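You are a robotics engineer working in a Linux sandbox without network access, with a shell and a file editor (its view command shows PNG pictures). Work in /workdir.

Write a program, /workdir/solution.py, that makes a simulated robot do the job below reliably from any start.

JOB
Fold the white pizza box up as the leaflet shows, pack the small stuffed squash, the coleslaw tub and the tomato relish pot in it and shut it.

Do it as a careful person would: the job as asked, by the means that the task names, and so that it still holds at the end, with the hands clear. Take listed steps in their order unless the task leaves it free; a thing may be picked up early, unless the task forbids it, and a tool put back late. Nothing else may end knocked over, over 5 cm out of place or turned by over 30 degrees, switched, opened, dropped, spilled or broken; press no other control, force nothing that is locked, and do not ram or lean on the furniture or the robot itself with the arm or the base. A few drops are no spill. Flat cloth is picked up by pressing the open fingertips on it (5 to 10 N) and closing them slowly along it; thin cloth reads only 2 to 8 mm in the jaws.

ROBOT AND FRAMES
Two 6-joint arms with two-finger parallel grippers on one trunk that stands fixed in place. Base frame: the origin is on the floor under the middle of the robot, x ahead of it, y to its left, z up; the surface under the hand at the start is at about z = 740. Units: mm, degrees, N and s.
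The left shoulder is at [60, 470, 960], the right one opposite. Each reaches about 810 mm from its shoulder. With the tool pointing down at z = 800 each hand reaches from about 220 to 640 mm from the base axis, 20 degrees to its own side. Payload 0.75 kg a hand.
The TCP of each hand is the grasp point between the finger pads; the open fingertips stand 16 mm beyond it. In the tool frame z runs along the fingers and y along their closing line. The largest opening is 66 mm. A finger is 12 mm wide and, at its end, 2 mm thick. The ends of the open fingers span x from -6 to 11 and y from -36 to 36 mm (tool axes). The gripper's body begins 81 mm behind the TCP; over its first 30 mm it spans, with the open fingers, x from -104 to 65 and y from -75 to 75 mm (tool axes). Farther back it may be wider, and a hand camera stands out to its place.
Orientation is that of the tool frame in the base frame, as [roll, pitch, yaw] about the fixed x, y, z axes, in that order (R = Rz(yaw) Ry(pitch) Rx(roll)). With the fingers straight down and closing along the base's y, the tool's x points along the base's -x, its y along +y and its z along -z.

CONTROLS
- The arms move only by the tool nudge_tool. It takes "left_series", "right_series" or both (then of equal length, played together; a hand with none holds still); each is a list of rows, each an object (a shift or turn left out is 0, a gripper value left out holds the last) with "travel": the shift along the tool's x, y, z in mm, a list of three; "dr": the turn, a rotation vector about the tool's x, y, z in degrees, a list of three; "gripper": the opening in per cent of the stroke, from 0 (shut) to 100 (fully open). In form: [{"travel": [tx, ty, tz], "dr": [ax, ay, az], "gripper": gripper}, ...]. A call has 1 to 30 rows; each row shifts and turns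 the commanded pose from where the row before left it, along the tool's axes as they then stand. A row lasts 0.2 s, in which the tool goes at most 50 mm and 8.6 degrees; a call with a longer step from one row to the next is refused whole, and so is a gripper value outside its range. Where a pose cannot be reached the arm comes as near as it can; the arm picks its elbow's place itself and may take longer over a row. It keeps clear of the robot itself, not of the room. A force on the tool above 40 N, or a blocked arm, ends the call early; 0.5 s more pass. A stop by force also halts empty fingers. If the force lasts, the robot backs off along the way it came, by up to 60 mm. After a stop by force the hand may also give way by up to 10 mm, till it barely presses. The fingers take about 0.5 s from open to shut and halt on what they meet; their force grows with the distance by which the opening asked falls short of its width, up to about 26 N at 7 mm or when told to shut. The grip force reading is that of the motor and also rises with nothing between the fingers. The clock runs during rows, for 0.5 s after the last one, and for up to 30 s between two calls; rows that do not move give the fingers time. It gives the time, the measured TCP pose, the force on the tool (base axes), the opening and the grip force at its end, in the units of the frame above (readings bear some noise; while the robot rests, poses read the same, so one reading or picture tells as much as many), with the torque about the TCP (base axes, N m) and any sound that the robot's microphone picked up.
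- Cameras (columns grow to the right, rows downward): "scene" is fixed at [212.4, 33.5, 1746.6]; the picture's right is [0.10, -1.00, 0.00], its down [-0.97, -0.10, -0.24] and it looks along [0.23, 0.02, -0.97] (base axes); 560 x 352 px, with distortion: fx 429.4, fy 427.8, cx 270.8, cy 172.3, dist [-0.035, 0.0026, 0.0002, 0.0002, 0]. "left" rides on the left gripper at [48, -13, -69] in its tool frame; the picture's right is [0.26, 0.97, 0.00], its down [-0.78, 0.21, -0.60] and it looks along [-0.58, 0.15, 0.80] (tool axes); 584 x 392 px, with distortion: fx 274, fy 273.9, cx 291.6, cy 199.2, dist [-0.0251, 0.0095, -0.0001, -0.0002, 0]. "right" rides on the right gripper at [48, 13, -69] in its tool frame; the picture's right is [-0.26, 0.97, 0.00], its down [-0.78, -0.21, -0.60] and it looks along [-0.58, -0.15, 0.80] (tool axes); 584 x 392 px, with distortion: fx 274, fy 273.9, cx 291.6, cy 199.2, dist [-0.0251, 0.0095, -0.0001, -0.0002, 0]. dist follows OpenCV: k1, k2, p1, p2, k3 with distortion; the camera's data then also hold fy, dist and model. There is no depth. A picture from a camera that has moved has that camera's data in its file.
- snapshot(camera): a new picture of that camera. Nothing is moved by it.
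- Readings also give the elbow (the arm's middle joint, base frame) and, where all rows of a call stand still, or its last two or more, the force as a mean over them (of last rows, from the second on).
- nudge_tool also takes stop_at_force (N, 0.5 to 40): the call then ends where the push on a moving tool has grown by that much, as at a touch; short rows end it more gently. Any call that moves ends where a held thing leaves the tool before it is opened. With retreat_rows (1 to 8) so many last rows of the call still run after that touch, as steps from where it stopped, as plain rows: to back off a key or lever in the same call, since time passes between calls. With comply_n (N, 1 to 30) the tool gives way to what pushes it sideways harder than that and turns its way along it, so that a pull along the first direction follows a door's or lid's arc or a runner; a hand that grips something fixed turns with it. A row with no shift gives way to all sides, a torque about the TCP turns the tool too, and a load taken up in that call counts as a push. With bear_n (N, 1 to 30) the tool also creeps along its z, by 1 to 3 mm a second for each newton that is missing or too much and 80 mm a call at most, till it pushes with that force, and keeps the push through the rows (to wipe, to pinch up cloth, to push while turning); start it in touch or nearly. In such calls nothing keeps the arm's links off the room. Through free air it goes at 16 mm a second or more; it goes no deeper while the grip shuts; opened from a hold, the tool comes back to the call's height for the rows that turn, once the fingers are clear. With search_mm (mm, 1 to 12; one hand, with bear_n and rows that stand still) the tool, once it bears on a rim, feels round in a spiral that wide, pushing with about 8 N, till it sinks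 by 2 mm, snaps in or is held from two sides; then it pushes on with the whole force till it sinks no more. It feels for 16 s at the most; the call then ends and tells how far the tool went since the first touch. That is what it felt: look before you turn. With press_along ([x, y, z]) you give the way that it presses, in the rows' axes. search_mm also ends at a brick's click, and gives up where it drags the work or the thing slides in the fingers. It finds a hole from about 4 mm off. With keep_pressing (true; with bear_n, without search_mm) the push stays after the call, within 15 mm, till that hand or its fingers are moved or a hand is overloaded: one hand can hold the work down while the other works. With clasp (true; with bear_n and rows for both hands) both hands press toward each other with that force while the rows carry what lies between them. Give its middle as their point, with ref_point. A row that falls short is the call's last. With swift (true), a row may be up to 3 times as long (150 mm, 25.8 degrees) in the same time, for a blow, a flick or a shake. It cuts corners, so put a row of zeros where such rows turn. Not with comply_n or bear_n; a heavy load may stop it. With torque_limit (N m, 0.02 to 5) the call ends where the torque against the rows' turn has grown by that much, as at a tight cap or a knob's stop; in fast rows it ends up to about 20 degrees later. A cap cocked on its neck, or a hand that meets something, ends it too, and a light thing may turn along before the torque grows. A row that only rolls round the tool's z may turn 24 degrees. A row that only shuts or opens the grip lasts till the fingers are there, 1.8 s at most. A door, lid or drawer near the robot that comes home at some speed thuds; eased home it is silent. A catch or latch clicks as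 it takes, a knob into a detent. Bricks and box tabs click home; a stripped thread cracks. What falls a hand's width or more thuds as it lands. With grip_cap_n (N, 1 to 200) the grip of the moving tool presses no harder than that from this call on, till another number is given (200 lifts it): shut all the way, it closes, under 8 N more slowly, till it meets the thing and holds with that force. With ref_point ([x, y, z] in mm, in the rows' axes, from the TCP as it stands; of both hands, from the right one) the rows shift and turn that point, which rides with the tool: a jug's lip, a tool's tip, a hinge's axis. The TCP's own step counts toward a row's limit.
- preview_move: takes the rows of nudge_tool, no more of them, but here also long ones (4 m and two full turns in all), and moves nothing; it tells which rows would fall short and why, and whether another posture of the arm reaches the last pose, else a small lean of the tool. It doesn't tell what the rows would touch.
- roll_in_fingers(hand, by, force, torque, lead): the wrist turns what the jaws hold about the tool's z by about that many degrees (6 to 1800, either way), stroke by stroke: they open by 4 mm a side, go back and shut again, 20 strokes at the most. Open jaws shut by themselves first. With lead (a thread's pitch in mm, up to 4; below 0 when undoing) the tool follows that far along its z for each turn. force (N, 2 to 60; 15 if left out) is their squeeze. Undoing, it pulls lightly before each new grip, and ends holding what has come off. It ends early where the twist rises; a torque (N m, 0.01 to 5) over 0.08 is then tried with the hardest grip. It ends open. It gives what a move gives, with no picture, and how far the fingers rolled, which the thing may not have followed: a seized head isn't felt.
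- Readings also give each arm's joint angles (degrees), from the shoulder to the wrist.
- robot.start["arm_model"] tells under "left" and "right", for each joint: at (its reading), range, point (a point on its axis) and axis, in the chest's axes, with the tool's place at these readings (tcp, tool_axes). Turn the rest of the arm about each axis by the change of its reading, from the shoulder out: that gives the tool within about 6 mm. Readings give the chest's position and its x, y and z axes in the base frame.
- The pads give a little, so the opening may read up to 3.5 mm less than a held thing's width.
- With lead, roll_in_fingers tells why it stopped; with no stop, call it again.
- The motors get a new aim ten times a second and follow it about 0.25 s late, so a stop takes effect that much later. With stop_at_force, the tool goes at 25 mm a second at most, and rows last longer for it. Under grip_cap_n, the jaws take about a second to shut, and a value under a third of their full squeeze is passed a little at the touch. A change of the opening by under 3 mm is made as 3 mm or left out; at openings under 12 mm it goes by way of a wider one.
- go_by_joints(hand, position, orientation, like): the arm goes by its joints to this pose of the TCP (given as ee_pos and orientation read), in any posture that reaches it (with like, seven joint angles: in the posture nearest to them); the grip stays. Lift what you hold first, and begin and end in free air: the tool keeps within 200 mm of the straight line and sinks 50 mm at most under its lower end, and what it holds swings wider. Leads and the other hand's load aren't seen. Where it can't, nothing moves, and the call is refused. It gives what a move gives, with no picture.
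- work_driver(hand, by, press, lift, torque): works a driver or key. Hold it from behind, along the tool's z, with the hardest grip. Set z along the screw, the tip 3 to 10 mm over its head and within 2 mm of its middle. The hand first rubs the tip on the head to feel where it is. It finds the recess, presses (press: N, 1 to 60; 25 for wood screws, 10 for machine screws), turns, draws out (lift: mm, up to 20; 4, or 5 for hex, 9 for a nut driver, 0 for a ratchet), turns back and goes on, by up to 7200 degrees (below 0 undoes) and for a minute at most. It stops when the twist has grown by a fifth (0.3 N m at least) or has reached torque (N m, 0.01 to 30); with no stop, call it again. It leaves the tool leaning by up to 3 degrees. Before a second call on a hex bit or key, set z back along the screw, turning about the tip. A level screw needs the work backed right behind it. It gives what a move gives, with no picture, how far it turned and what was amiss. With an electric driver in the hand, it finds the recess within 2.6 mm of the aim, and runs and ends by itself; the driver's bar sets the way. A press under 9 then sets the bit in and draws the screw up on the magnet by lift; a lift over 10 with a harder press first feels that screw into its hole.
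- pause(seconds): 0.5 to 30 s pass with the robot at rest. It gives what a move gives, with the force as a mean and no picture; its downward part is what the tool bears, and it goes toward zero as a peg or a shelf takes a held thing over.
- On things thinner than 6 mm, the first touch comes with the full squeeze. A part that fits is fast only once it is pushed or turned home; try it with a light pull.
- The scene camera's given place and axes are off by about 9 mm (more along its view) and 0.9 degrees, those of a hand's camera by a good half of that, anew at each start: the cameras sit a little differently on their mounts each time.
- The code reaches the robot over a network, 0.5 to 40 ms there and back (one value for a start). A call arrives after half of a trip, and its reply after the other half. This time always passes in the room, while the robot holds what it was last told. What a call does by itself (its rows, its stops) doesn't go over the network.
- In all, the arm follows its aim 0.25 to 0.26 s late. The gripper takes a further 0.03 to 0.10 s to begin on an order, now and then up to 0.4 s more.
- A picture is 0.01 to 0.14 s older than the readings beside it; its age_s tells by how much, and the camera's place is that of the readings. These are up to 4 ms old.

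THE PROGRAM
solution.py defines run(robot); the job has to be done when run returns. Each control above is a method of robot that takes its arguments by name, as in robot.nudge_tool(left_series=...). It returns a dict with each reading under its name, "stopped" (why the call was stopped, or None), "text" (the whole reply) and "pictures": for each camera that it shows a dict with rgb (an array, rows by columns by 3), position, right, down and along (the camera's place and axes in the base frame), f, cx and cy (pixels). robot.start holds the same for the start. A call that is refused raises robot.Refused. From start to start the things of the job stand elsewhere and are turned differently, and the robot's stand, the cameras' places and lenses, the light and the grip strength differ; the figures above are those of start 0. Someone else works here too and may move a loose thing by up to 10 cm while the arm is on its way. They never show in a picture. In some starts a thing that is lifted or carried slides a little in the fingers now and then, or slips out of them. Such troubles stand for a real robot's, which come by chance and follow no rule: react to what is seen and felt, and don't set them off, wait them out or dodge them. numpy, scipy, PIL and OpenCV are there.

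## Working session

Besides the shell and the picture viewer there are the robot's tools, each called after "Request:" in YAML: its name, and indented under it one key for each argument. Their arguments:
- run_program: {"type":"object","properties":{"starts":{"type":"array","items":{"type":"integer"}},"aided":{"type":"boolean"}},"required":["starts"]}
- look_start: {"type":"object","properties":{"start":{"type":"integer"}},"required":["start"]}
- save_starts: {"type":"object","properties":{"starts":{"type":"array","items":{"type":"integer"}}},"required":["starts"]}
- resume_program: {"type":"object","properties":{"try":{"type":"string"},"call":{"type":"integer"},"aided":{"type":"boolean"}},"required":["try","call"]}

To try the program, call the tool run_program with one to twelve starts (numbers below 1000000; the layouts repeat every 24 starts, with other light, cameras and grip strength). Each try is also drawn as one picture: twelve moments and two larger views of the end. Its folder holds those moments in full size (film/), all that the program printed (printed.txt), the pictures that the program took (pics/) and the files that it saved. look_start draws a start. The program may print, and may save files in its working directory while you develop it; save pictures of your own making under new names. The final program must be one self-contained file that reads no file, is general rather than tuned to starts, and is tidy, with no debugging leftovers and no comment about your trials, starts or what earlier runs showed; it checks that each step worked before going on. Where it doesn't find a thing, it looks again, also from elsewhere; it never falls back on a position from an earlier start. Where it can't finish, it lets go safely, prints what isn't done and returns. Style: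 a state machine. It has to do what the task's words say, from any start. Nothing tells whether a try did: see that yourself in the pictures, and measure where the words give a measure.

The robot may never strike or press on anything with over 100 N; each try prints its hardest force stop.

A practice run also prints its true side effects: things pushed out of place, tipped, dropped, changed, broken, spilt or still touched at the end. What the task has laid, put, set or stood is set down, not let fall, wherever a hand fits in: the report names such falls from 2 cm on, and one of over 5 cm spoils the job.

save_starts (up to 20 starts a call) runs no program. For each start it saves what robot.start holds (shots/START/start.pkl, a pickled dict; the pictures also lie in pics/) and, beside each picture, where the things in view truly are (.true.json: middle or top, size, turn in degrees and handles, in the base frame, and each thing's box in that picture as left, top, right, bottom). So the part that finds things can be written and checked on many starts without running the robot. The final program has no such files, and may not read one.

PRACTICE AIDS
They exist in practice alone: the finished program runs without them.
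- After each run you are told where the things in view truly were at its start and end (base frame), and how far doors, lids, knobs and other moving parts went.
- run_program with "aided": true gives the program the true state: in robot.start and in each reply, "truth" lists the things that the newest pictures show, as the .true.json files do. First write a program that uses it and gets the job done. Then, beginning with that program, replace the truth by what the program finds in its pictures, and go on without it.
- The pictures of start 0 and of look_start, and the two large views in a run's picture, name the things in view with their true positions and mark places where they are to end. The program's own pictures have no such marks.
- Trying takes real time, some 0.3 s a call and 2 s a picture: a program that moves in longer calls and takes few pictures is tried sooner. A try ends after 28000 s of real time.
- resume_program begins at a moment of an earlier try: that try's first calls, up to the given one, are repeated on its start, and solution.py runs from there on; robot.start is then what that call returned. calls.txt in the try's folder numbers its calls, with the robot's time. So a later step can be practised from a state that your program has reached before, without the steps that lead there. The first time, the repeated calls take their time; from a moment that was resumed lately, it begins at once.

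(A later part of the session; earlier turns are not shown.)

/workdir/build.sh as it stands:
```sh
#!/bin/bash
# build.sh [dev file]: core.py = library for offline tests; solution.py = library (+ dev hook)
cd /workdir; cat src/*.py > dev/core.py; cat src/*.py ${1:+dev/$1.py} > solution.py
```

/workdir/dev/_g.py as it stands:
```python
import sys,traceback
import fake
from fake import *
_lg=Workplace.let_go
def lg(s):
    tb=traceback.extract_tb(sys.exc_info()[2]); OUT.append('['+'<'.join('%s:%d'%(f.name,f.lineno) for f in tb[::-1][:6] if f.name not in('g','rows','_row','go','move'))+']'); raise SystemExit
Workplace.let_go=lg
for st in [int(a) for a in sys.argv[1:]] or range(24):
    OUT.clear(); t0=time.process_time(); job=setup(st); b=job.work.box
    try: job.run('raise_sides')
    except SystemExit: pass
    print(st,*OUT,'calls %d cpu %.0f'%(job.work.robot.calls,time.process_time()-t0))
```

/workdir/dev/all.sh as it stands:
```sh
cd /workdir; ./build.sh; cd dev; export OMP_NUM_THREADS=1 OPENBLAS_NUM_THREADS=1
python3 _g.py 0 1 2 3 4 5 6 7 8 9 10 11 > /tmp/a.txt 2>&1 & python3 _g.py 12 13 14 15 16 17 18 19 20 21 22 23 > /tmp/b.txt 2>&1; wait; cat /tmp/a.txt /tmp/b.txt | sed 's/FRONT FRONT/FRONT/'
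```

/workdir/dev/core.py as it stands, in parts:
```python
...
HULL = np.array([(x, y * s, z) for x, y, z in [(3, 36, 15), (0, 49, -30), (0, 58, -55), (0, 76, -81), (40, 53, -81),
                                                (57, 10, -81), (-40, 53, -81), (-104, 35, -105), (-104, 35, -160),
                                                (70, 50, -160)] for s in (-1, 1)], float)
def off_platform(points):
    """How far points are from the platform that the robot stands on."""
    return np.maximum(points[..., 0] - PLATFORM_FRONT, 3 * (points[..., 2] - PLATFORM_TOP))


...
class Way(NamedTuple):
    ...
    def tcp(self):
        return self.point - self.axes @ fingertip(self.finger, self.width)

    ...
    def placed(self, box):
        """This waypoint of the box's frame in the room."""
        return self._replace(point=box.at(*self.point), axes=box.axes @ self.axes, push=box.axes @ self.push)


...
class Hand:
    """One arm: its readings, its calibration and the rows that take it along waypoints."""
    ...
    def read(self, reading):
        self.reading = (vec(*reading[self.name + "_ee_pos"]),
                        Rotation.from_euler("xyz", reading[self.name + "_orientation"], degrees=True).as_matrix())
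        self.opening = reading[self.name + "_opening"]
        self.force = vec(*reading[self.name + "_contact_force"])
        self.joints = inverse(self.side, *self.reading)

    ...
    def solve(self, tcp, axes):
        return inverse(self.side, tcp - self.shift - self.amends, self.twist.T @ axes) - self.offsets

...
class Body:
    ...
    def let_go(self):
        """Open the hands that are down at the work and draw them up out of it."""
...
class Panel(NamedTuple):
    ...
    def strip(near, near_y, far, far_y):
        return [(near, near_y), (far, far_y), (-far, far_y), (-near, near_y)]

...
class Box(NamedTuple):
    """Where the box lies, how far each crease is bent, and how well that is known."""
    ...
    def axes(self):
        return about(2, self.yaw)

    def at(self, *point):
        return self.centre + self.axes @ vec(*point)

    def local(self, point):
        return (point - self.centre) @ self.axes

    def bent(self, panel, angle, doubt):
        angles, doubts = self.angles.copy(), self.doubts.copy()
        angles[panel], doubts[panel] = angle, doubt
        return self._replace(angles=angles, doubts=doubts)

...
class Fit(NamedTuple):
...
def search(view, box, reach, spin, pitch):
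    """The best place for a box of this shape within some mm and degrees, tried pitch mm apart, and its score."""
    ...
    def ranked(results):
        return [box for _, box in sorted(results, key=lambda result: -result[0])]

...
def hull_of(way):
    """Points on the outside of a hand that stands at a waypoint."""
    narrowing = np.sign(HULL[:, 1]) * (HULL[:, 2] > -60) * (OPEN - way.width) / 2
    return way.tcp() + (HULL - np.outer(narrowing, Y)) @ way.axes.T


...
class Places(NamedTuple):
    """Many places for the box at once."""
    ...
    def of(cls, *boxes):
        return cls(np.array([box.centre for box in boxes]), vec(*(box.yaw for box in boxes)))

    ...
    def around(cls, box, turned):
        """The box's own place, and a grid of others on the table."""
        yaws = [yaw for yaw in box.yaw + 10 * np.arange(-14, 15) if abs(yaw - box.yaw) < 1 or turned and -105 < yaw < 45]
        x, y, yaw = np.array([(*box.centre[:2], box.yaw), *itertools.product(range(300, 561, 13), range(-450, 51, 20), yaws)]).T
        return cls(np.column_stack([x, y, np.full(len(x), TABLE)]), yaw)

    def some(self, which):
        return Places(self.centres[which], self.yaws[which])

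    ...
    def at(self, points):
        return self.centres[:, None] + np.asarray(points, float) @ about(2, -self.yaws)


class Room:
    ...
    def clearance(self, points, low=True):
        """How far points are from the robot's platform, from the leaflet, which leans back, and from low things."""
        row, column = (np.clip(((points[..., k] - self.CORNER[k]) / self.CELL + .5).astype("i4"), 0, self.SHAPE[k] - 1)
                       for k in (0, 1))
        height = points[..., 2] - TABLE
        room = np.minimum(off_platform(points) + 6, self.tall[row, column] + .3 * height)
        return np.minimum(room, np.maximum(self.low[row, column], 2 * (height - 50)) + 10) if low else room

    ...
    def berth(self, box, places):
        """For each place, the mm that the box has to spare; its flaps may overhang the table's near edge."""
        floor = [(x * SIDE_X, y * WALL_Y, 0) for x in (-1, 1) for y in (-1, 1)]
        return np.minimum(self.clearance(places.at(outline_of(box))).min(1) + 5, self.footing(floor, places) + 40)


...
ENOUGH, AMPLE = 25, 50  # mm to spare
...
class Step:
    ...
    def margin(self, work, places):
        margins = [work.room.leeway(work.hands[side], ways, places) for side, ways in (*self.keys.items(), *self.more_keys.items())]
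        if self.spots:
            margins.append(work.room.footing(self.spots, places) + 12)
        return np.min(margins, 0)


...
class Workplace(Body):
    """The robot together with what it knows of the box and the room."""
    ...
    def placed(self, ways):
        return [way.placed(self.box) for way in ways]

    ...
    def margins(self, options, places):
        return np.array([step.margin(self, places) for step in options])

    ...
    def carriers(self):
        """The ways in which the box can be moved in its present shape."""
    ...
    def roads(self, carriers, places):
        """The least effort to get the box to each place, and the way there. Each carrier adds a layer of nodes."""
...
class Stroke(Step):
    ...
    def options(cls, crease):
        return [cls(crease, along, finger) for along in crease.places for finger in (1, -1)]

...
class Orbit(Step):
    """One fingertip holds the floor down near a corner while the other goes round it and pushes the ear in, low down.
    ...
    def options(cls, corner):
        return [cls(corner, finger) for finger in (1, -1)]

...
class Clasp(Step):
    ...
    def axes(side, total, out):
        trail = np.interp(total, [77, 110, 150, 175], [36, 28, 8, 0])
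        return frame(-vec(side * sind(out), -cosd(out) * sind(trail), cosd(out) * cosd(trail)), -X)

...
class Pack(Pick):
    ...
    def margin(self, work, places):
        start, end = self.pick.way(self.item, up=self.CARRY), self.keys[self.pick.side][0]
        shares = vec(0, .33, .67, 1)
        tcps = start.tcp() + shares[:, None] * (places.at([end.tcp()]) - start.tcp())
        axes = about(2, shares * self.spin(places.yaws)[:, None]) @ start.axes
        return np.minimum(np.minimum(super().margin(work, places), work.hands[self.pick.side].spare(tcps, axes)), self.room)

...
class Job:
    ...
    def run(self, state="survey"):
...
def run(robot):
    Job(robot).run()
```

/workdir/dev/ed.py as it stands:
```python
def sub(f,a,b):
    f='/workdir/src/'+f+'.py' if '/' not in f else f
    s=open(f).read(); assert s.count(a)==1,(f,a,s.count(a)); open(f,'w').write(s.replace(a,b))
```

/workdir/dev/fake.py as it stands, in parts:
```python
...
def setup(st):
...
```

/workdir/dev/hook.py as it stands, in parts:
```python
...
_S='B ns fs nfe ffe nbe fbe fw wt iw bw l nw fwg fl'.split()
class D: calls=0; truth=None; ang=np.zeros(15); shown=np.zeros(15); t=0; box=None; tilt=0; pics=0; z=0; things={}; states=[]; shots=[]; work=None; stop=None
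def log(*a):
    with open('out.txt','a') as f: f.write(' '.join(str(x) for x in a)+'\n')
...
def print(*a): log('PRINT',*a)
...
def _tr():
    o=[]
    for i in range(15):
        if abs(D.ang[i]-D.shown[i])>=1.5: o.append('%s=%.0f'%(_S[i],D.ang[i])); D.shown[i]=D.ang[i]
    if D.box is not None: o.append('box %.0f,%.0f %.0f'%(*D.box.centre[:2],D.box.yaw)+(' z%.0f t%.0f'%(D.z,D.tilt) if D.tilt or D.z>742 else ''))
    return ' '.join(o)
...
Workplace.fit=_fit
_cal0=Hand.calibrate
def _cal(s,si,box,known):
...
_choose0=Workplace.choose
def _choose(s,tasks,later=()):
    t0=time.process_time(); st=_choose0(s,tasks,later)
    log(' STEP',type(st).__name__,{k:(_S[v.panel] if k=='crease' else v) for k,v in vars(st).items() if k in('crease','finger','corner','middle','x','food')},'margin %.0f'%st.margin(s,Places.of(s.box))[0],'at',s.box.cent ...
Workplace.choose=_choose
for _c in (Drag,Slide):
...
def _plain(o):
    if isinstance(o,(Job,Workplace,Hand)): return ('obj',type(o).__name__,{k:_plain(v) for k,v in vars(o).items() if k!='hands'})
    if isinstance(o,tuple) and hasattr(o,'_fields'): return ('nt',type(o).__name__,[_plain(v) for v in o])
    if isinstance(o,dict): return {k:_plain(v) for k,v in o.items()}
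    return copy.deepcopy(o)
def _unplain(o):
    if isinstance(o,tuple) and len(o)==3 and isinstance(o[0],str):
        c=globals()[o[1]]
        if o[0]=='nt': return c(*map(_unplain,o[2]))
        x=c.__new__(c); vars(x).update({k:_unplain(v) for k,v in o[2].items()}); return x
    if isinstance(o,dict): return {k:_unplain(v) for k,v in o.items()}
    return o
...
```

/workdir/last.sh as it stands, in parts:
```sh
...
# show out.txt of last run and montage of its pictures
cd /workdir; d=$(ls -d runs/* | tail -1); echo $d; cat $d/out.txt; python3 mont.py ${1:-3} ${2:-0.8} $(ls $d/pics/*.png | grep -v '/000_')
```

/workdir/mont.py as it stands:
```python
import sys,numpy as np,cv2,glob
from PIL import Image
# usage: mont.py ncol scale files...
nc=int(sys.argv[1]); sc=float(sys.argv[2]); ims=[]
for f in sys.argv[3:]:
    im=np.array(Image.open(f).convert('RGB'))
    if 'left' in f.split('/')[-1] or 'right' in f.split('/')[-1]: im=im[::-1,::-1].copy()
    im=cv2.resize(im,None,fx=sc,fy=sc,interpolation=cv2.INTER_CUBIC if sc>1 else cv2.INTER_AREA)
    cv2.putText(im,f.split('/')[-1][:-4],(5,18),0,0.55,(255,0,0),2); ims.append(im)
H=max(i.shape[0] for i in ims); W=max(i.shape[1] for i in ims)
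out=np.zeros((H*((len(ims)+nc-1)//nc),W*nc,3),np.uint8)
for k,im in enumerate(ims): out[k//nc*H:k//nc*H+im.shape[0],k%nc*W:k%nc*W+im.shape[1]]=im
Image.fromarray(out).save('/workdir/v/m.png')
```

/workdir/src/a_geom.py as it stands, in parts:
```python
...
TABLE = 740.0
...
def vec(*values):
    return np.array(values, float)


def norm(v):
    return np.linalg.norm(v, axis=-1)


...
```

```bash
cd /workdir/dev; cat > _h.py <<'E'
import sys
from fake import *
import fake
_mr=Workplace.make_room
def mr(s,tasks,later,margin):
    r=_mr(s,tasks,later,margin)
    if not r:
        print('FAIL at',s.box.centre,s.box.yaw,'margin',margin,s.box.angles)
        car=s.carriers(); P=Places.around(s.box,True); be=s.room.berth(s.box,P); print('berth',be[0],'carriers',s.margins(car,Places.of(s.box))[:,0])
        P=P.some(be>min(0,be[0]-3)); be=be[be>min(0,be[0]-3)]; eff=s.roads(car,P)[0][:len(be)]; print('places',len(be),'reached',np.isfinite(eff).sum())
        for t in tasks:
            m=s.margins(t,P).max(0); print(' task',getattr(t[0],'corner',0),getattr(t[0],'crease',[0])[0],[(P.centres[i][:2].tolist(),round(P.yaws[i]),round(m[i]),round(be[i]),round(min(eff[i],9999))) for i in np.argsort(-m)[:4]], 'reached best',m[np.isfinite(eff)&(be>0)].max(initial=-99))
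    return r
Workplace.make_room=mr
def lg(s): raise SystemExit
Workplace.let_go=lg
for st in map(int,sys.argv[1:]):
    job=setup(st); print(st)
    try: job.run('raise_sides')
    except SystemExit: pass
E
python3 _h.py 6 22; cd ..; python3 mont.py 3 1 shots/22/pics/000_scene.png shots/6/pics/000_scene.png shots/21/pics/000_scene.png
```

```text
6
FAIL at [ 589. -481.  740.] 43.0 margin -58.515135459661565 [ 0. 89. 89. 89. 89. 99. 66. 90. 82. 96.  0.  0.  0.  0.  0.]
berth 11.0 carriers [ 89.  62.  92.  57.  80.  69. -45. -27. -46. -46.  21.  25.  90.  64.  81.  71.  35.  29.  29.]
places 2514 reached 1
 task (1, -1) 0 [([508.0, -130.0], -97, 95, 2, 9999), ([508.0, -130.0], -87, 95, 4, 9999), ([547.0, -190.0], -97, 95, 8, 9999), ([521.0, -150.0], -97, 94, 15, 9999)] reached best -58.515135459661565
22
FAIL at [ 311. -292.  740.] -2.0 margin 18.933496154656428 [0. 0. 0. 0. 0. 0. 0. 0. 0. 0. 0. 0. 0. 0. 0.]
berth -1.9466485191118181 carriers [34. 34. 33.]
places 86 reached 44
 task 0 1 [([365.0, -330.0], 8, -11, -2, 9999), ([365.0, -370.0], 8, -11, 1, 9999), ([365.0, -410.0], 8, -11, -2, 9999), ([365.0, -310.0], 8, -11, -3, 9999)] reached best -17.5314415945341
 task 0 2 [([313.0, -310.0], -2, 21, 0, 459), ([313.0, -270.0], -2, 21, 0, 463), ([313.0, -250.0], -2, 21, 0, 484), ([311.0, -292.0], -2, 19, -2, 0)] reached best 21.321096099724787
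FAIL at [ 391. -250.  740.] -2.0 margin 8.468558405465899 [ 0.  0. 83.  0. -9.  0. -9.  0.  0.  0.  0.  0.  0.  0.  0.]
berth 10.165062728826445 carriers [-15. -16. -15. -15. -19. -19.  55.  55.  54.]
places 124 reached 124
 task 0 1 [([391.0, -350.0], -2, 8, 11, 545), ([391.0, -290.0], -2, 8, 2, 482), ([391.0, -250.0], -2, 8, 10, 0), ([391.0, -330.0], -2, 8, 3, 524)] reached best 8.468558405466013
FAIL at [ 395. -250.  740.] -2.0 margin 12.466121713542293 [ 0. 17. 83.  0. -9.  0. -9.  0.  0.  0.  0.  0.  0.  0.  0.]
berth 2.1650627288264443 carriers [-19. -20. -19. -19. -23. -23.  56.  56.  55.]
places 124 reached 124
 task 0 1 [([394.9975633080764, -250.13959798681], -2, 12, 2, 0), ([391.0, -290.0], -2, 8, 2, 482), ([391.0, -270.0], -2, 8, 3, 461), ([391.0, -390.0], -2, 8, 11, 587)] reached best 12.466121713542293
FAIL at [ 399. -250.  740.] -2.0 margin 16.46368502161863 [ 0. 42. 83.  0. -9.  0. -9.  0.  0.  0.  0.  0.  0.  0.  0.]
berth 0.565062824193876 carriers [-23. -24. -23. -23. -27. -27.  57.  57.  56.]
places 148 reached 148
 task 0 1 [([398.9951266161528, -250.27919597362], -2, 16, 1, 0), ([391.0, -250.0], -2, 8, 10, 449), ([391.0, -270.0], -2, 8, 3, 462), ([391.0, -350.0], -2, 8, 11, 546)] reached best 16.46368502161863
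FAIL at [ 403. -250.  740.] -2.0 margin 20.46124832969508 [ 0. 72. 83.  0. -9.  0. -9.  0.  0.  0.  0.  0.  0.  0.  0.]
berth -3.0 carriers [ 54.  55.  49.  50.  61.  62. -27. -28. -27. -27. -31. -31.  58.  53.  57.]
places 190 reached 190
 task 0 1 [([402.9926899242292, -250.41879396043], -2, 20, -3, 0), ([404.0, -350.0], -2, 20, -5, 432), ([404.0, -370.0], -2, 17, -5, 453), ([404.0, -390.0], -2, 13, -4, 474)] reached best 8.46855840546607
FAIL at [ 300. -410.  740.] 8.0 margin -540.4395858845021 [ 0. 83. 83. -9. 66. 66. 66.  0.  0.  0.  0.  0.  0.  0.  0.]
berth 6.212400436401367 carriers [-26. -27. -20. -21. -31. -32.  61.  61.  61.  61.  62.  62.  29.  30.  29.]
places 165 reached 165
 task (-1, 1) 0 [([378.0, -230.0], -12, -1, 2, 634), ([378.0, -270.0], -12, -1, 11, 575), ([378.0, -250.0], -12, -1, 9, 596), ([391.0, -230.0], -2, -5, 4, 899)] reached best -1.385068176541969
```

View /workdir/v/m.png

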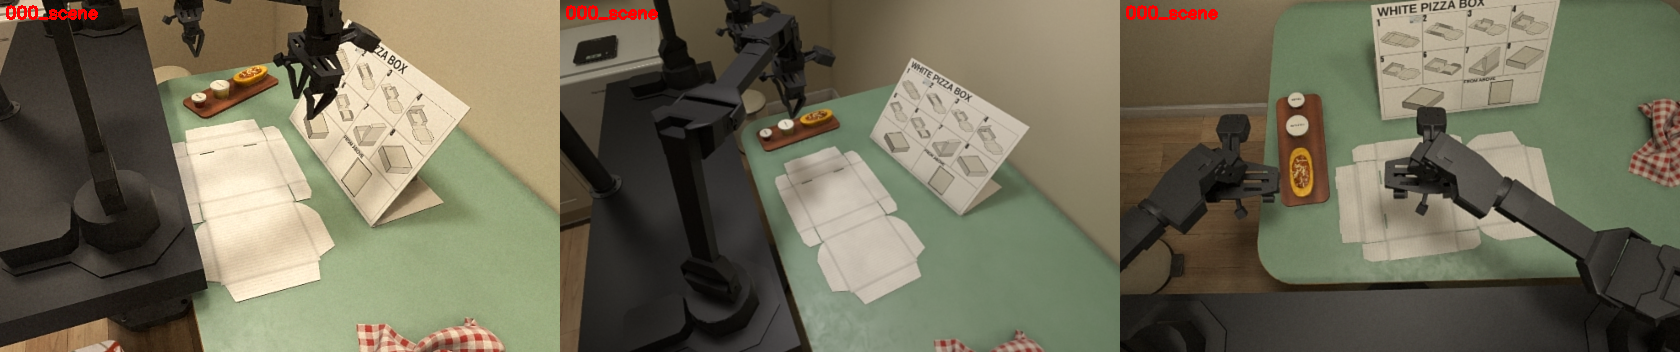

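```bash
cd /workdir/dev; cat > _i.py <<'E'
from fake import *
job=setup(22); w=job.work; h=w.right
for c in ((384,-250,-10),(391,-250,-2),(378,-350,-12),(360,-400,-12)):
  b=Box(vec(*c[:2],740),c[2]).bent(1,83,1).bent(2,83,1); print(c,'berth',w.room.berth(b,Places.of(b)))
  for o in Orbit.options((-1,1)):
    for way in o.keys[1]:
        p=way.placed(b); q=h.solve(p.tcp(),p.axes); hp=p.tcp()+HULL@p.axes.T; k=off_platform(hp).argmin()
        print('  ',o.finger,q,'plat',off_platform(hp).min().round(),HULL[k],hp[k],'room',w.room.clearance(hull_of(p)).min().round()+8)
E
python3 _i.py
```

```text
(384, -250, -10) berth [2.]
   1 [ 53.  10. 128.  -2.  19.  15.] plat 84.0 [  0.  49. -30.] [ 256. -134.  868.] room 94.0
   1 [ 53.  23. 130.  -8.   5.  21.] plat 40.0 [ 40.  53. -81.] [ 212. -169.  826.] room 54.0
   1 [ 59.  27. 122. -47.  22. 100.] plat 58.0 [ 57.  10. -81.] [ 230. -153.  815.] room 71.0
   1 [ 53.  28. 114. -15.  31.  85.] plat 82.0 [ 57. -10. -81.] [ 254. -157.  830.] room 92.0
   1 [ 47.  28. 115.   0.  33.  89.] plat 84.0 [ 40. -53. -81.] [ 256. -199.  835.] room 98.0
   -1 [  52.   12.  123.    3.   30. -170.] plat 84.0 [  0. -49. -30.] [ 256. -134.  868.] room 94.0
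   -1 [  52.   24.  125.    5.   17. -173.] plat 5.0 [-104.  -35. -105.] [ 177. -224.  839.] room 19.0
   -1 [  56.   27.  118.  -21.   24. -107.] plat 11.0 [-104.  -35. -105.] [ 183. -132.  839.] room 25.0
   -1 [  52.   29.  114.   -8.   32. -102.] plat 26.0 [-104.   35. -105.] [ 198. -165.  850.] room 40.0
   -1 [ 48.  28. 115.   0.  33. -90.] plat 54.0 [-104.   35. -105.] [ 214. -141.  860.] room 68.0
(391, -250, -2) berth [13.]
   1 [ 50.   8. 131.  11.  19.  -8.] plat 79.0 [  0.  49. -30.] [ 248. -153.  868.] room 93.0
   1 [ 50.  22. 132.  48.   5. -44.] plat 38.0 [ 40.  53. -81.] [ 210. -194.  826.] room 52.0
   1 [ 57.  25. 126. -52.  17.  96.] plat 53.0 [ 57.  10. -81.] [ 225. -175.  815.] room 67.0
   1 [ 52.  27. 117. -14.  28.  76.] plat 78.0 [ 57. -10. -81.] [ 250. -176.  830.] room 92.0
   1 [ 46.  27. 116.   2.  32.  78.] plat 85.0 [ 40. -53. -81.] [ 257. -217.  835.] room 99.0
   -1 [ 50.  10. 126.   8.  30. 175.] plat 78.0 [  0. -49. -30.] [ 249. -152.  868.] room 92.0
   -1 [ 50.  23. 127.  15.  16. 168.] plat 11.0 [-104.  -35. -105.] [ 183. -253.  839.] room 25.0
   -1 [  54.   25.  122.  -19.   20. -118.] plat 3.0 [-104.  -35. -105.] [ 175. -161.  839.] room 17.0
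   -1 [  51.   27.  116.   -7.   30. -112.] plat 23.0 [-104.   35. -105.] [ 195. -192.  850.] room 37.0
   -1 [  47.   27.  117.    1.   32. -101.] plat 54.0 [-104.   35. -105.] [ 207. -166.  860.] room 68.0
(378, -350, -12) berth [1.]
   1 [ 40.  -1. 144.  14.  15. -11.] plat 82.0 [  0.  49. -30.] [ 254. -229.  868.] room 96.0
   1 [  40.   16.  145.  139.    5. -136.] plat 37.0 [ 40.  53. -81.] [ 209. -263.  826.] room 51.0
   1 [ 49.  19. 139. -75.  14. 122.] plat 56.0 [ 57.  10. -81.] [ 228. -248.  815.] room 70.0
   1 [ 42.  20. 131. -18.  21.  81.] plat 80.0 [ 40. -53. -81.] [ 252. -299.  829.] room 94.0
   1 [ 36.  21. 130.   2.  25.  77.] plat 80.0 [ 40. -53. -81.] [ 252. -295.  835.] room 94.0
   -1 [ 40.   2. 138.   9.  26. 174.] plat 83.0 [  0. -49. -30.] [ 255. -229.  868.] room 97.0
   -1 [ 40.  17. 140.  25.  10. 158.] plat 1.0 [-104.  -35. -105.] [ 173. -317.  839.] room 15.0
   -1 [  45.   19.  136.  -29.   14. -107.] plat 9.0 [-104.  -35. -105.] [ 181. -225.  839.] room 23.0
   -1 [  41.   21.  130.   -8.   23. -110.] plat 23.0 [-104.   35. -105.] [ 195. -259.  850.] room 37.0
   -1 [  37.   21.  130.    2.   25. -102.] plat 54.0 [-104.   35. -105.] [ 212. -235.  860.] room 68.0
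(360, -400, -12) berth [3.]
   1 [ 32.  -8. 152.  26.  15. -30.] plat 79.0 [  0.  49. -30.] [ 236. -279.  868.] room 93.0
   1 [  32.   13.  154.  143.   11. -148.] plat 19.0 [ 40.  53. -81.] [ 191. -313.  826.] room 33.0
   1 [  44.   15.  149. -105.   13.  148.] plat 38.0 [ 57.  10. -81.] [ 210. -298.  815.] room 52.0
   1 [ 37.  16. 141. -22.  16.  79.] plat 62.0 [ 40. -53. -81.] [ 234. -349.  829.] room 76.0
   1 [ 29.  16. 139.   4.  20.  69.] plat 62.0 [ 40. -53. -81.] [ 234. -345.  835.] room 76.0
   -1 [ 33.  -5. 147.  14.  25. 163.] plat 78.0 [  0. -49. -30.] [ 237. -279.  868.] room 92.0
   -1 [ 33.  13. 149.  54.   7. 122.] plat -8.0 [-104.  -35. -105.] [ 155. -367.  839.] room 6.0
   -1 [  40.   15.  145.  -41.    8. -100.] plat -9.0 [-104.  -35. -105.] [ 163. -275.  839.] room 5.0
   -1 [  35.   16.  140.   -9.   17. -115.] plat 23.0 [-104.   35. -105.] [ 177. -309.  850.] room 37.0
   -1 [  30.   16.  140.    4.   20. -110.] plat 54.0 [-104.   35. -105.] [ 194. -285.  860.] room 68.0
```

```bash
cd /workdir/dev; cat > _f.py <<'E'
from ed import sub
sub('e_room','''        """The box's own place, and a grid of others on the table."""
        yaws = [yaw for yaw in box.yaw + 10 * np.arange(-14, 15) if abs(yaw - box.yaw) < 1 or turned and -105 < yaw < 45]
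        x, y, yaw = np.array([(*box.centre[:2], box.yaw), *itertools.product(range(300, 561, 13), range(-450, 51, 20), yaws)]).T
        return cls(np.column_stack([x, y, np.full(len(x), TABLE)]), yaw)
''','''        """A grid of places on the table, the first of which is the box's own."""
        def line(own, pitch, low, high):
            return [*np.arange(own, max(high, own + 1), pitch), *np.arange(own - pitch, low, -pitch)]

        x, y, yaw = np.array(list(itertools.product(line(box.centre[0], 12, 295, 545), line(box.centre[1], 20, -440, 55),
                                                    line(box.yaw, 10, -105, 45) if turned else [box.yaw]))).T
        return cls(np.column_stack([x, y, np.full(len(x), TABLE)]), yaw)
''')
sub('e_room','(13, 20, 10)','(12, 20, 10)')
sub('f_work','''        worth = 2 * best + .3 * sum(now) + .25 * sum(afterwards) + .5 * np.minimum(berth, 30) - .035 * effort[:count]
''','''        remote = np.maximum(norm((places.centres - (400, -170, TABLE)) * (1.5, 1, 1)) - 130, 0)
        worth = (2 * best + .3 * sum(now) + .25 * sum(afterwards) + .5 * np.minimum(berth, 30)
                 - .035 * effort[:count] - .12 * remote)
''')
sub('f_work','''        return options[np.argmax(np.minimum(margin, AMPLE))]
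''','''        ranked = [index for index in np.argsort(-np.minimum(margin, AMPLE), kind="stable") if margin[index] >= min(best, ENOUGH)]
        return options[ranked[self.setbacks % len(ranked)]]
''')
sub('f_work','''        self.room = self.scene_camera = None
''','''        self.room = self.scene_camera = None
        self.setbacks = 0  # in a row; each leads to another of the options for a step
''')
sub('j_main','''                state = getattr(self, state)()
''','''                state = getattr(self, state)()
                self.work.setbacks = 0
''')
sub('j_main','''                visits[state] += 1
                self.work.let_go()''','''                visits[state] += 1
                self.work.setbacks += 1
                self.work.let_go()''')
sub('g_fold','PATH = [(12, -26, 14), (29, -4, 14)','PATH = [(12, -26, 6), (29, -4, 14)')
sub('g_fold','''[self.way(place) for place in self.PATH[::3]]}''','''[self.way(place) for place in self.PATH[:2] + self.PATH[3::3]]}''')
E
python3 _f.py; bash all.sh
```

```text
0 SIDES >389,-216,-5 >421,-194,-25 EARS >364,-220,5 ROLL FRONT EARS FLAPS >439,-63,-5 LID PACK >367,17,-5 reL14/0 coL0/0 sqL0/0 LID >391,-123,-55 LID HANDS calls 395 cpu 10
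1 SIDES >383,-133,11 >440,-218,-39 EARS ROLL >440,-168,31 FRONT EARS FLAPS >462,-65,-29 >522,-25,-9 LID >414,-85,-9 PACK >402,-25,1 reL27/0 coL14/0 sqFL38/-18 sqL14/0 LID >426,-125,-59 LID HANDS calls 413 cpu 9
2 SIDES >428,-285,-24 EARS >407,-112,-14 ROLL >383,-192,16 FRONT EARS FLAPS >382,-273,36 LID >382,-113,-4 PACK >370,7,-104 reL0/0 coL14/0 sqL0/0 LID >406,-133,-64 LID HANDS calls 401 cpu 11
3 SIDES >441,-229,-31 EARS ROLL >394,-257,-1 FRONT EARS FLAPS >369,-280,39 LID >369,-120,-1 PACK >369,20,-91 reL0/0 coL14/0 sqL0/0 LID >429,-120,-61 LID HANDS calls 395 cpu 14
4 SIDES >406,-90,-17 EARS >392,-221,23 >416,-101,3 ROLL >392,-201,23 FRONT EARS FLAPS LID >396,-101,3 PACK reR38/0 >348,-41,43 coL0/0 sqL14/0 LID >372,-141,-57 LID HANDS calls 405 cpu 8
5 SIDES >425,-269,-18 EARS >404,-294,42 >536,-434,42 ROLL FRONT EARS >361,-286,42 FLAPS LID >361,-126,2 PACK >313,-26,-98 reL0/0 coL14/0 sqL0/0 LID >373,-146,-68 LID HANDS calls 402 cpu 9
6 SIDES EARS >434,-191,-27 ROLL >410,-251,3 FRONT EARS FLAPS >364,-293,43 LID >352,-133,3 PACK reR14/0 coR27/0 sqL27/0 LID >364,-133,-57 LID HANDS calls 390 cpu 7
7 SIDES >412,-164,-21 EARS >343,-209,9 ROLL FRONT EARS FLAPS >446,-32,-21 >470,8,-11 LID >398,-72,-11 PACK >350,8,-11 reL14/0 coL0/0 sqL0/0 LID >350,-112,-51 LID HANDS calls 401 cpu 11
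8 SIDES Stro2!25 Stro2!25 Stro2!25 >369,-122,0 >357,-182,30 >387,-125,20 EARS >354,-180,30 >330,-120,20 >498,-400,40 ROLL FRONT EARS FLAPS >405,-312,30 >405,-32,-20 LID >369,-72,0 PACK >321,-32,-100 reL0/0 coL14/0 sqL0/9 LID >333,-132,-60 LID HANDS calls 425 cpu 9
9 SIDES >372,-201,-4 EARS >428,-219,-24 ROLL >416,-279,-4 FRONT EARS FLAPS >497,-122,-34 LID >329,-142,-4 PACK reR14/0 coR21/0 sqL27/0 LID >365,-182,-64 LID HANDS calls 396 cpu 6
10 SIDES >367,-146,-15 EARS >424,-139,-5 ROLL >388,-239,5 FRONT EARS FLAPS >452,-42,-25 >476,-22,-15 LID >416,-82,-15 PACK reR27/0 >392,-42,5 coL14/0 sqL14/0 LID >332,-122,-55 LID HANDS calls 408 cpu 8
11 SIDES >419,-135,-14 EARS >368,-188,16 ROLL FRONT EARS FLAPS >476,-89,-34 >512,-69,-24 LID >392,-69,-4 PACK reL38/0 coL21/0 sqFL38/-9 sqL21/0 LID >392,-149,-64 LID HANDS calls 400 cpu 6
12 SIDES >454,-224,-30 EARS >420,-272,0 ROLL FRONT EARS FLAPS >420,-375,20 LID >396,-95,0 PACK reR38/0 >396,-35,0 coL14/0 sqL21/0 LID >420,-135,-60 LID HANDS calls 396 cpu 9
13 SIDES >459,-188,23 >466,-205,23 >414,-182,13 EARS >446,-48,13 ROLL >446,-168,33 FRONT EARS FLAPS >446,-64,13 >446,-64,3 LID >434,-84,13 PACK >362,16,13 reL14/0 coL0/0 sqL0/0 LID >362,-84,-47 LID HANDS calls 417 cpu 8
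14 SIDES >413,-198,-21 EARS >355,-203,9 ROLL FRONT EARS FLAPS >494,-106,-31 LID >386,-106,-1 PACK >326,-46,-11 reL21/0 coL14/0 sqL14/-9 LID >362,-146,-61 LID HANDS calls 395 cpu 9
15 SIDES >463,-187,20 >459,-184,20 >478,-262,-50 EARS >496,-160,0 ROLL >484,-200,30 FRONT EARS FLAPS >433,-97,10 >529,-77,-20 LID >445,-77,10 PACK >373,23,20 reL14/0 coL0/0 sqL0/0 LID >421,-117,-60 LID HANDS calls 417 cpu 12
16 SIDES >358,-131,7 >438,-94,-23 EARS >333,-241,17 >309,-201,17 ROLL FRONT EARS FLAPS >381,-22,-13 >393,-2,7 LID >381,-42,-13 PACK >357,-42,-33 >345,-2,-83 reL0/0 coL14/0 sqL0/9 LID >333,-122,-53 LID HANDS calls 419 cpu 10
17 SIDES >414,-167,13 >414,-204,-7 >382,-205,13 EARS >414,-51,3 ROLL >390,-151,33 FRONT EARS FLAPS >438,53,-17 LID >402,-107,3 PACK >366,13,3 reL14/0 coL0/0 sqL0/0 LID >342,-87,-47 LID HANDS calls 413 cpu 8
18 SIDES >467,-278,-41 EARS ROLL >410,-300,9 FRONT EARS FLAPS LID >392,-142,-11 PACK reR14/0 coR27/0 sqFL21/-18 sqR27/0 LID >392,-162,-61 LID HANDS calls 392 cpu 5
19 SIDES >359,-194,-6 EARS >427,-211,-26 ROLL >415,-251,4 FRONT EARS FLAPS >370,-413,24 LID >346,-133,-6 PACK reR21/0 coR27/0 sqL27/0 LID >370,-173,-66 LID HANDS calls 395 cpu 6
20 SIDES >413,-204,-11 >458,-259,-31 EARS ROLL >411,-267,-1 FRONT EARS FLAPS >470,-70,-31 >530,-30,-11 LID >434,-70,9 PACK >410,10,-1 reL21/0 coL14/0 sqL14/0 LID >422,-130,-61 LID HANDS calls 407 cpu 13
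21 SIDES >404,-55,6 Stro1!19 Stro1!13 >400,-54,6 Stro1!22 >440,-234,6 >384,-193,26 EARS >431,-46,6 ROLL >443,-226,16 FRONT EARS FLAPS >431,-27,-24 LID >431,-67,6 PACK >371,-27,16 reL21/0 coL14/0 sqL14/0 LID >371,-127,-54 LID HANDS calls 419 cpu 9
22 SIDES Stro2!19 >391,-251,-2 Stro1!8 Stro1!12 Stro1!16 Stro1!20 EARS >359,-332,8 >299,-412,8 >359,-252,-12 Orbi!17 ROLL FRONT EARS FLAPS >374,-433,18 LID >302,-153,8 PACK reR0/0 coR14/0 >338,-133,8 sqL27/0 LID >326,-193,-72 Clas!20 LID HANDS calls 407 cpu 6
23 SIDES >396,-187,8 >476,-211,-42 EARS >428,-282,28 ROLL FRONT EARS FLAPS >472,-79,-32 >532,-79,-12 LID >436,-79,8 PACK >412,-19,-2 reL27/0 coL14/0 sqL14/0 LID >436,-119,-62 LID HANDS calls 406 cpu 11
```

```bash
cd /workdir/dev; cat > _f.py <<'E'
from ed import sub
H='/workdir/dev/hook.py'
sub(H,"    if isinstance(o,dict): return {k:_plain(v) for k,v in o.items()}\n    return copy","    if isinstance(o,dict): return ('dict','',[(_plain(k),_plain(v)) for k,v in o.items()])\n    return copy")
sub(H,"        c=globals()[o[1]]\n","        if o[0]=='dict': return {_unplain(k):_unplain(v) for k,v in o[2]}\n        c=globals()[o[1]]\n")
sub(H,"st=_choose0(s,tasks,later)\n","st=_choose0(s,tasks,later)\n    if not st: log(' NOSTEP',type(tasks[0][0]).__name__); return st\n")
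sub(H,"('crease','finger','corner','middle','x','food')","('crease','finger','corner','middle','x','pick','place','wing')")
sub(H,"    if D.box is not None: o.append(","""    for n,t in D.things.items():
        p=vec(*t['centre'],t.get('tilt',0))
        if n in D.at and norm(p-D.at[n])>2: o.append('%s %.0f,%.0f,%.0f t%.0f'%(n.split()[-1],*p)+(' B%s'%D.box.local(p[:3])[:2] if D.box else '')); D.at[n]=p
        D.at.setdefault(n,p)
    if D.box is not None: o.append(""")
sub(H,"class D: calls=0;","class D: at={}; calls=0;")
sub(H,"_cal0=Hand.calibrate","""_note0=Workplace.note
def _note(s,view,item,least):
    r=_note0(s,view,item,least); t=[t for n,t in D.things.items() if item.food.name in n]
    D.spots.append(dict(n=D.pics,cam=D.cam,lens={k:v for k,v in D.pic.items() if k!='rgb'},eye=view.eye,axes=view.axes,pivot=view.pivot,food=item.food.name,foot=item.foot,heading=item.heading,truth=t)); pickle.dump(D.spots,open('spots.pkl','wb'))
    log('  SPOT %d %s %s %.2f'%(D.pics,D.cam,item.food.name,item.score),item.foot,'%.0f'%item.heading,'level',r and r.foot[2],*(['err',item.foot[:2]-t[0]['centre'][:2],'%.0f'%((item.heading-t[0]['yaw'])%180-90)] if t else [])); return r
Workplace.note=_note; D.spots=[]
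_cal0=Hand.calibrate""")
E
python3 _f.py; cd ..; cat > sum.py <<'E'
# sum.py RUN [starts]: one short line for each state visit
import sys,glob,re
for d in sorted(glob.glob('runs/%s_start*'%sys.argv[1]),key=lambda d:int(d.split('start')[1])):
    if sys.argv[2:] and d.split('start')[1] not in sys.argv[2:]: continue
    o=[]; last=None; cur=None
    for l in open(d+'/out.txt'):
        if l.startswith('=='):
            n,c=l.split()[1],l.split()[3]
            o.append((' %s'%n.upper().split('_')[-1] if n!=last else '')+'|'+c); last=n
        elif l.startswith(' STEP'):
            m=re.search(r"STEP (\w+) (.*) margin (\S+)",l); c=re.search(r"'crease': '(\w+)'",l); cur=c and c[1]
            if m[1]=='Clasp' or m[1]=='Press': cur='l'
            o.append((c and c[1] or m[1][:3])+('!'+m[3] if int(m[3])<25 else ''))
        elif l.startswith(' CARRY'): m=re.search(r'CARRY (\w).*-> \[(\S+?)\.\d (\S+?)\.\d\] (\S+)',l); o.append('>%s%s,%s,%s'%m.groups())
        elif l.startswith('  LOOK'):
            if 'FAILED' in l: o.append('?')
            else:
                m=re.search(r'err \[(\S+) (\S+)\] (\S+)',l)
                if m and 'scene' not in l and (max(abs(float(m[1])),abs(float(m[2])))>9 or abs(float(m[3]))>3): o.append('ERR(%s,%s,%s)'%m.groups())
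                for n,a,t in re.findall(r'(\w+) (-?\d+)\((-?\d+)\)~',l):
                    if n==cur or abs(int(a)-int(t))>9: o.append(('%s=%s'%(n,t) if n!=cur else t) +('' if abs(int(a)-int(t))<5 else '[est %s]'%a)) if not o[-1].endswith(']') or n==cur else 0
        elif l.startswith('  SPOT'):
            m=re.search(r'SPOT \d+ (\w).*? (\w\w)\w*( \w+)? (-?\d\.\d\d).*?(err \[(\S+) (\S+)\].*)?$',l.strip()); o.append('%s:%s%s'%(m[2],m[4][1:],'(%.0f,%.0f)'%(float(m[6]),float(m[7])) if m[5] else ''))
        elif l.startswith('  STOP'): o.append('S'+(re.search(r'at (\d+) N',l)[1] if ' N ' in l else 'h'))
        elif l.startswith('PRINT'): o.append('"'+l.split(':')[-1].strip()[:40]+'"')
        elif l.startswith('   heard'): o.append('<'+l[10:].strip()[:24]+'>')
        elif l.startswith(('END','Trace')): o.append('\n  '+l.strip())
    print(d.split('start')[1],' '.join(o).replace(' |','|'))
E
./build.sh hook; python3 -c "import ast;ast.parse(open('solution.py').read())"; python3 -m pyflakes dev/core.py 2>&1 | head
```

```text
python3.13: No module named pyflakes
```

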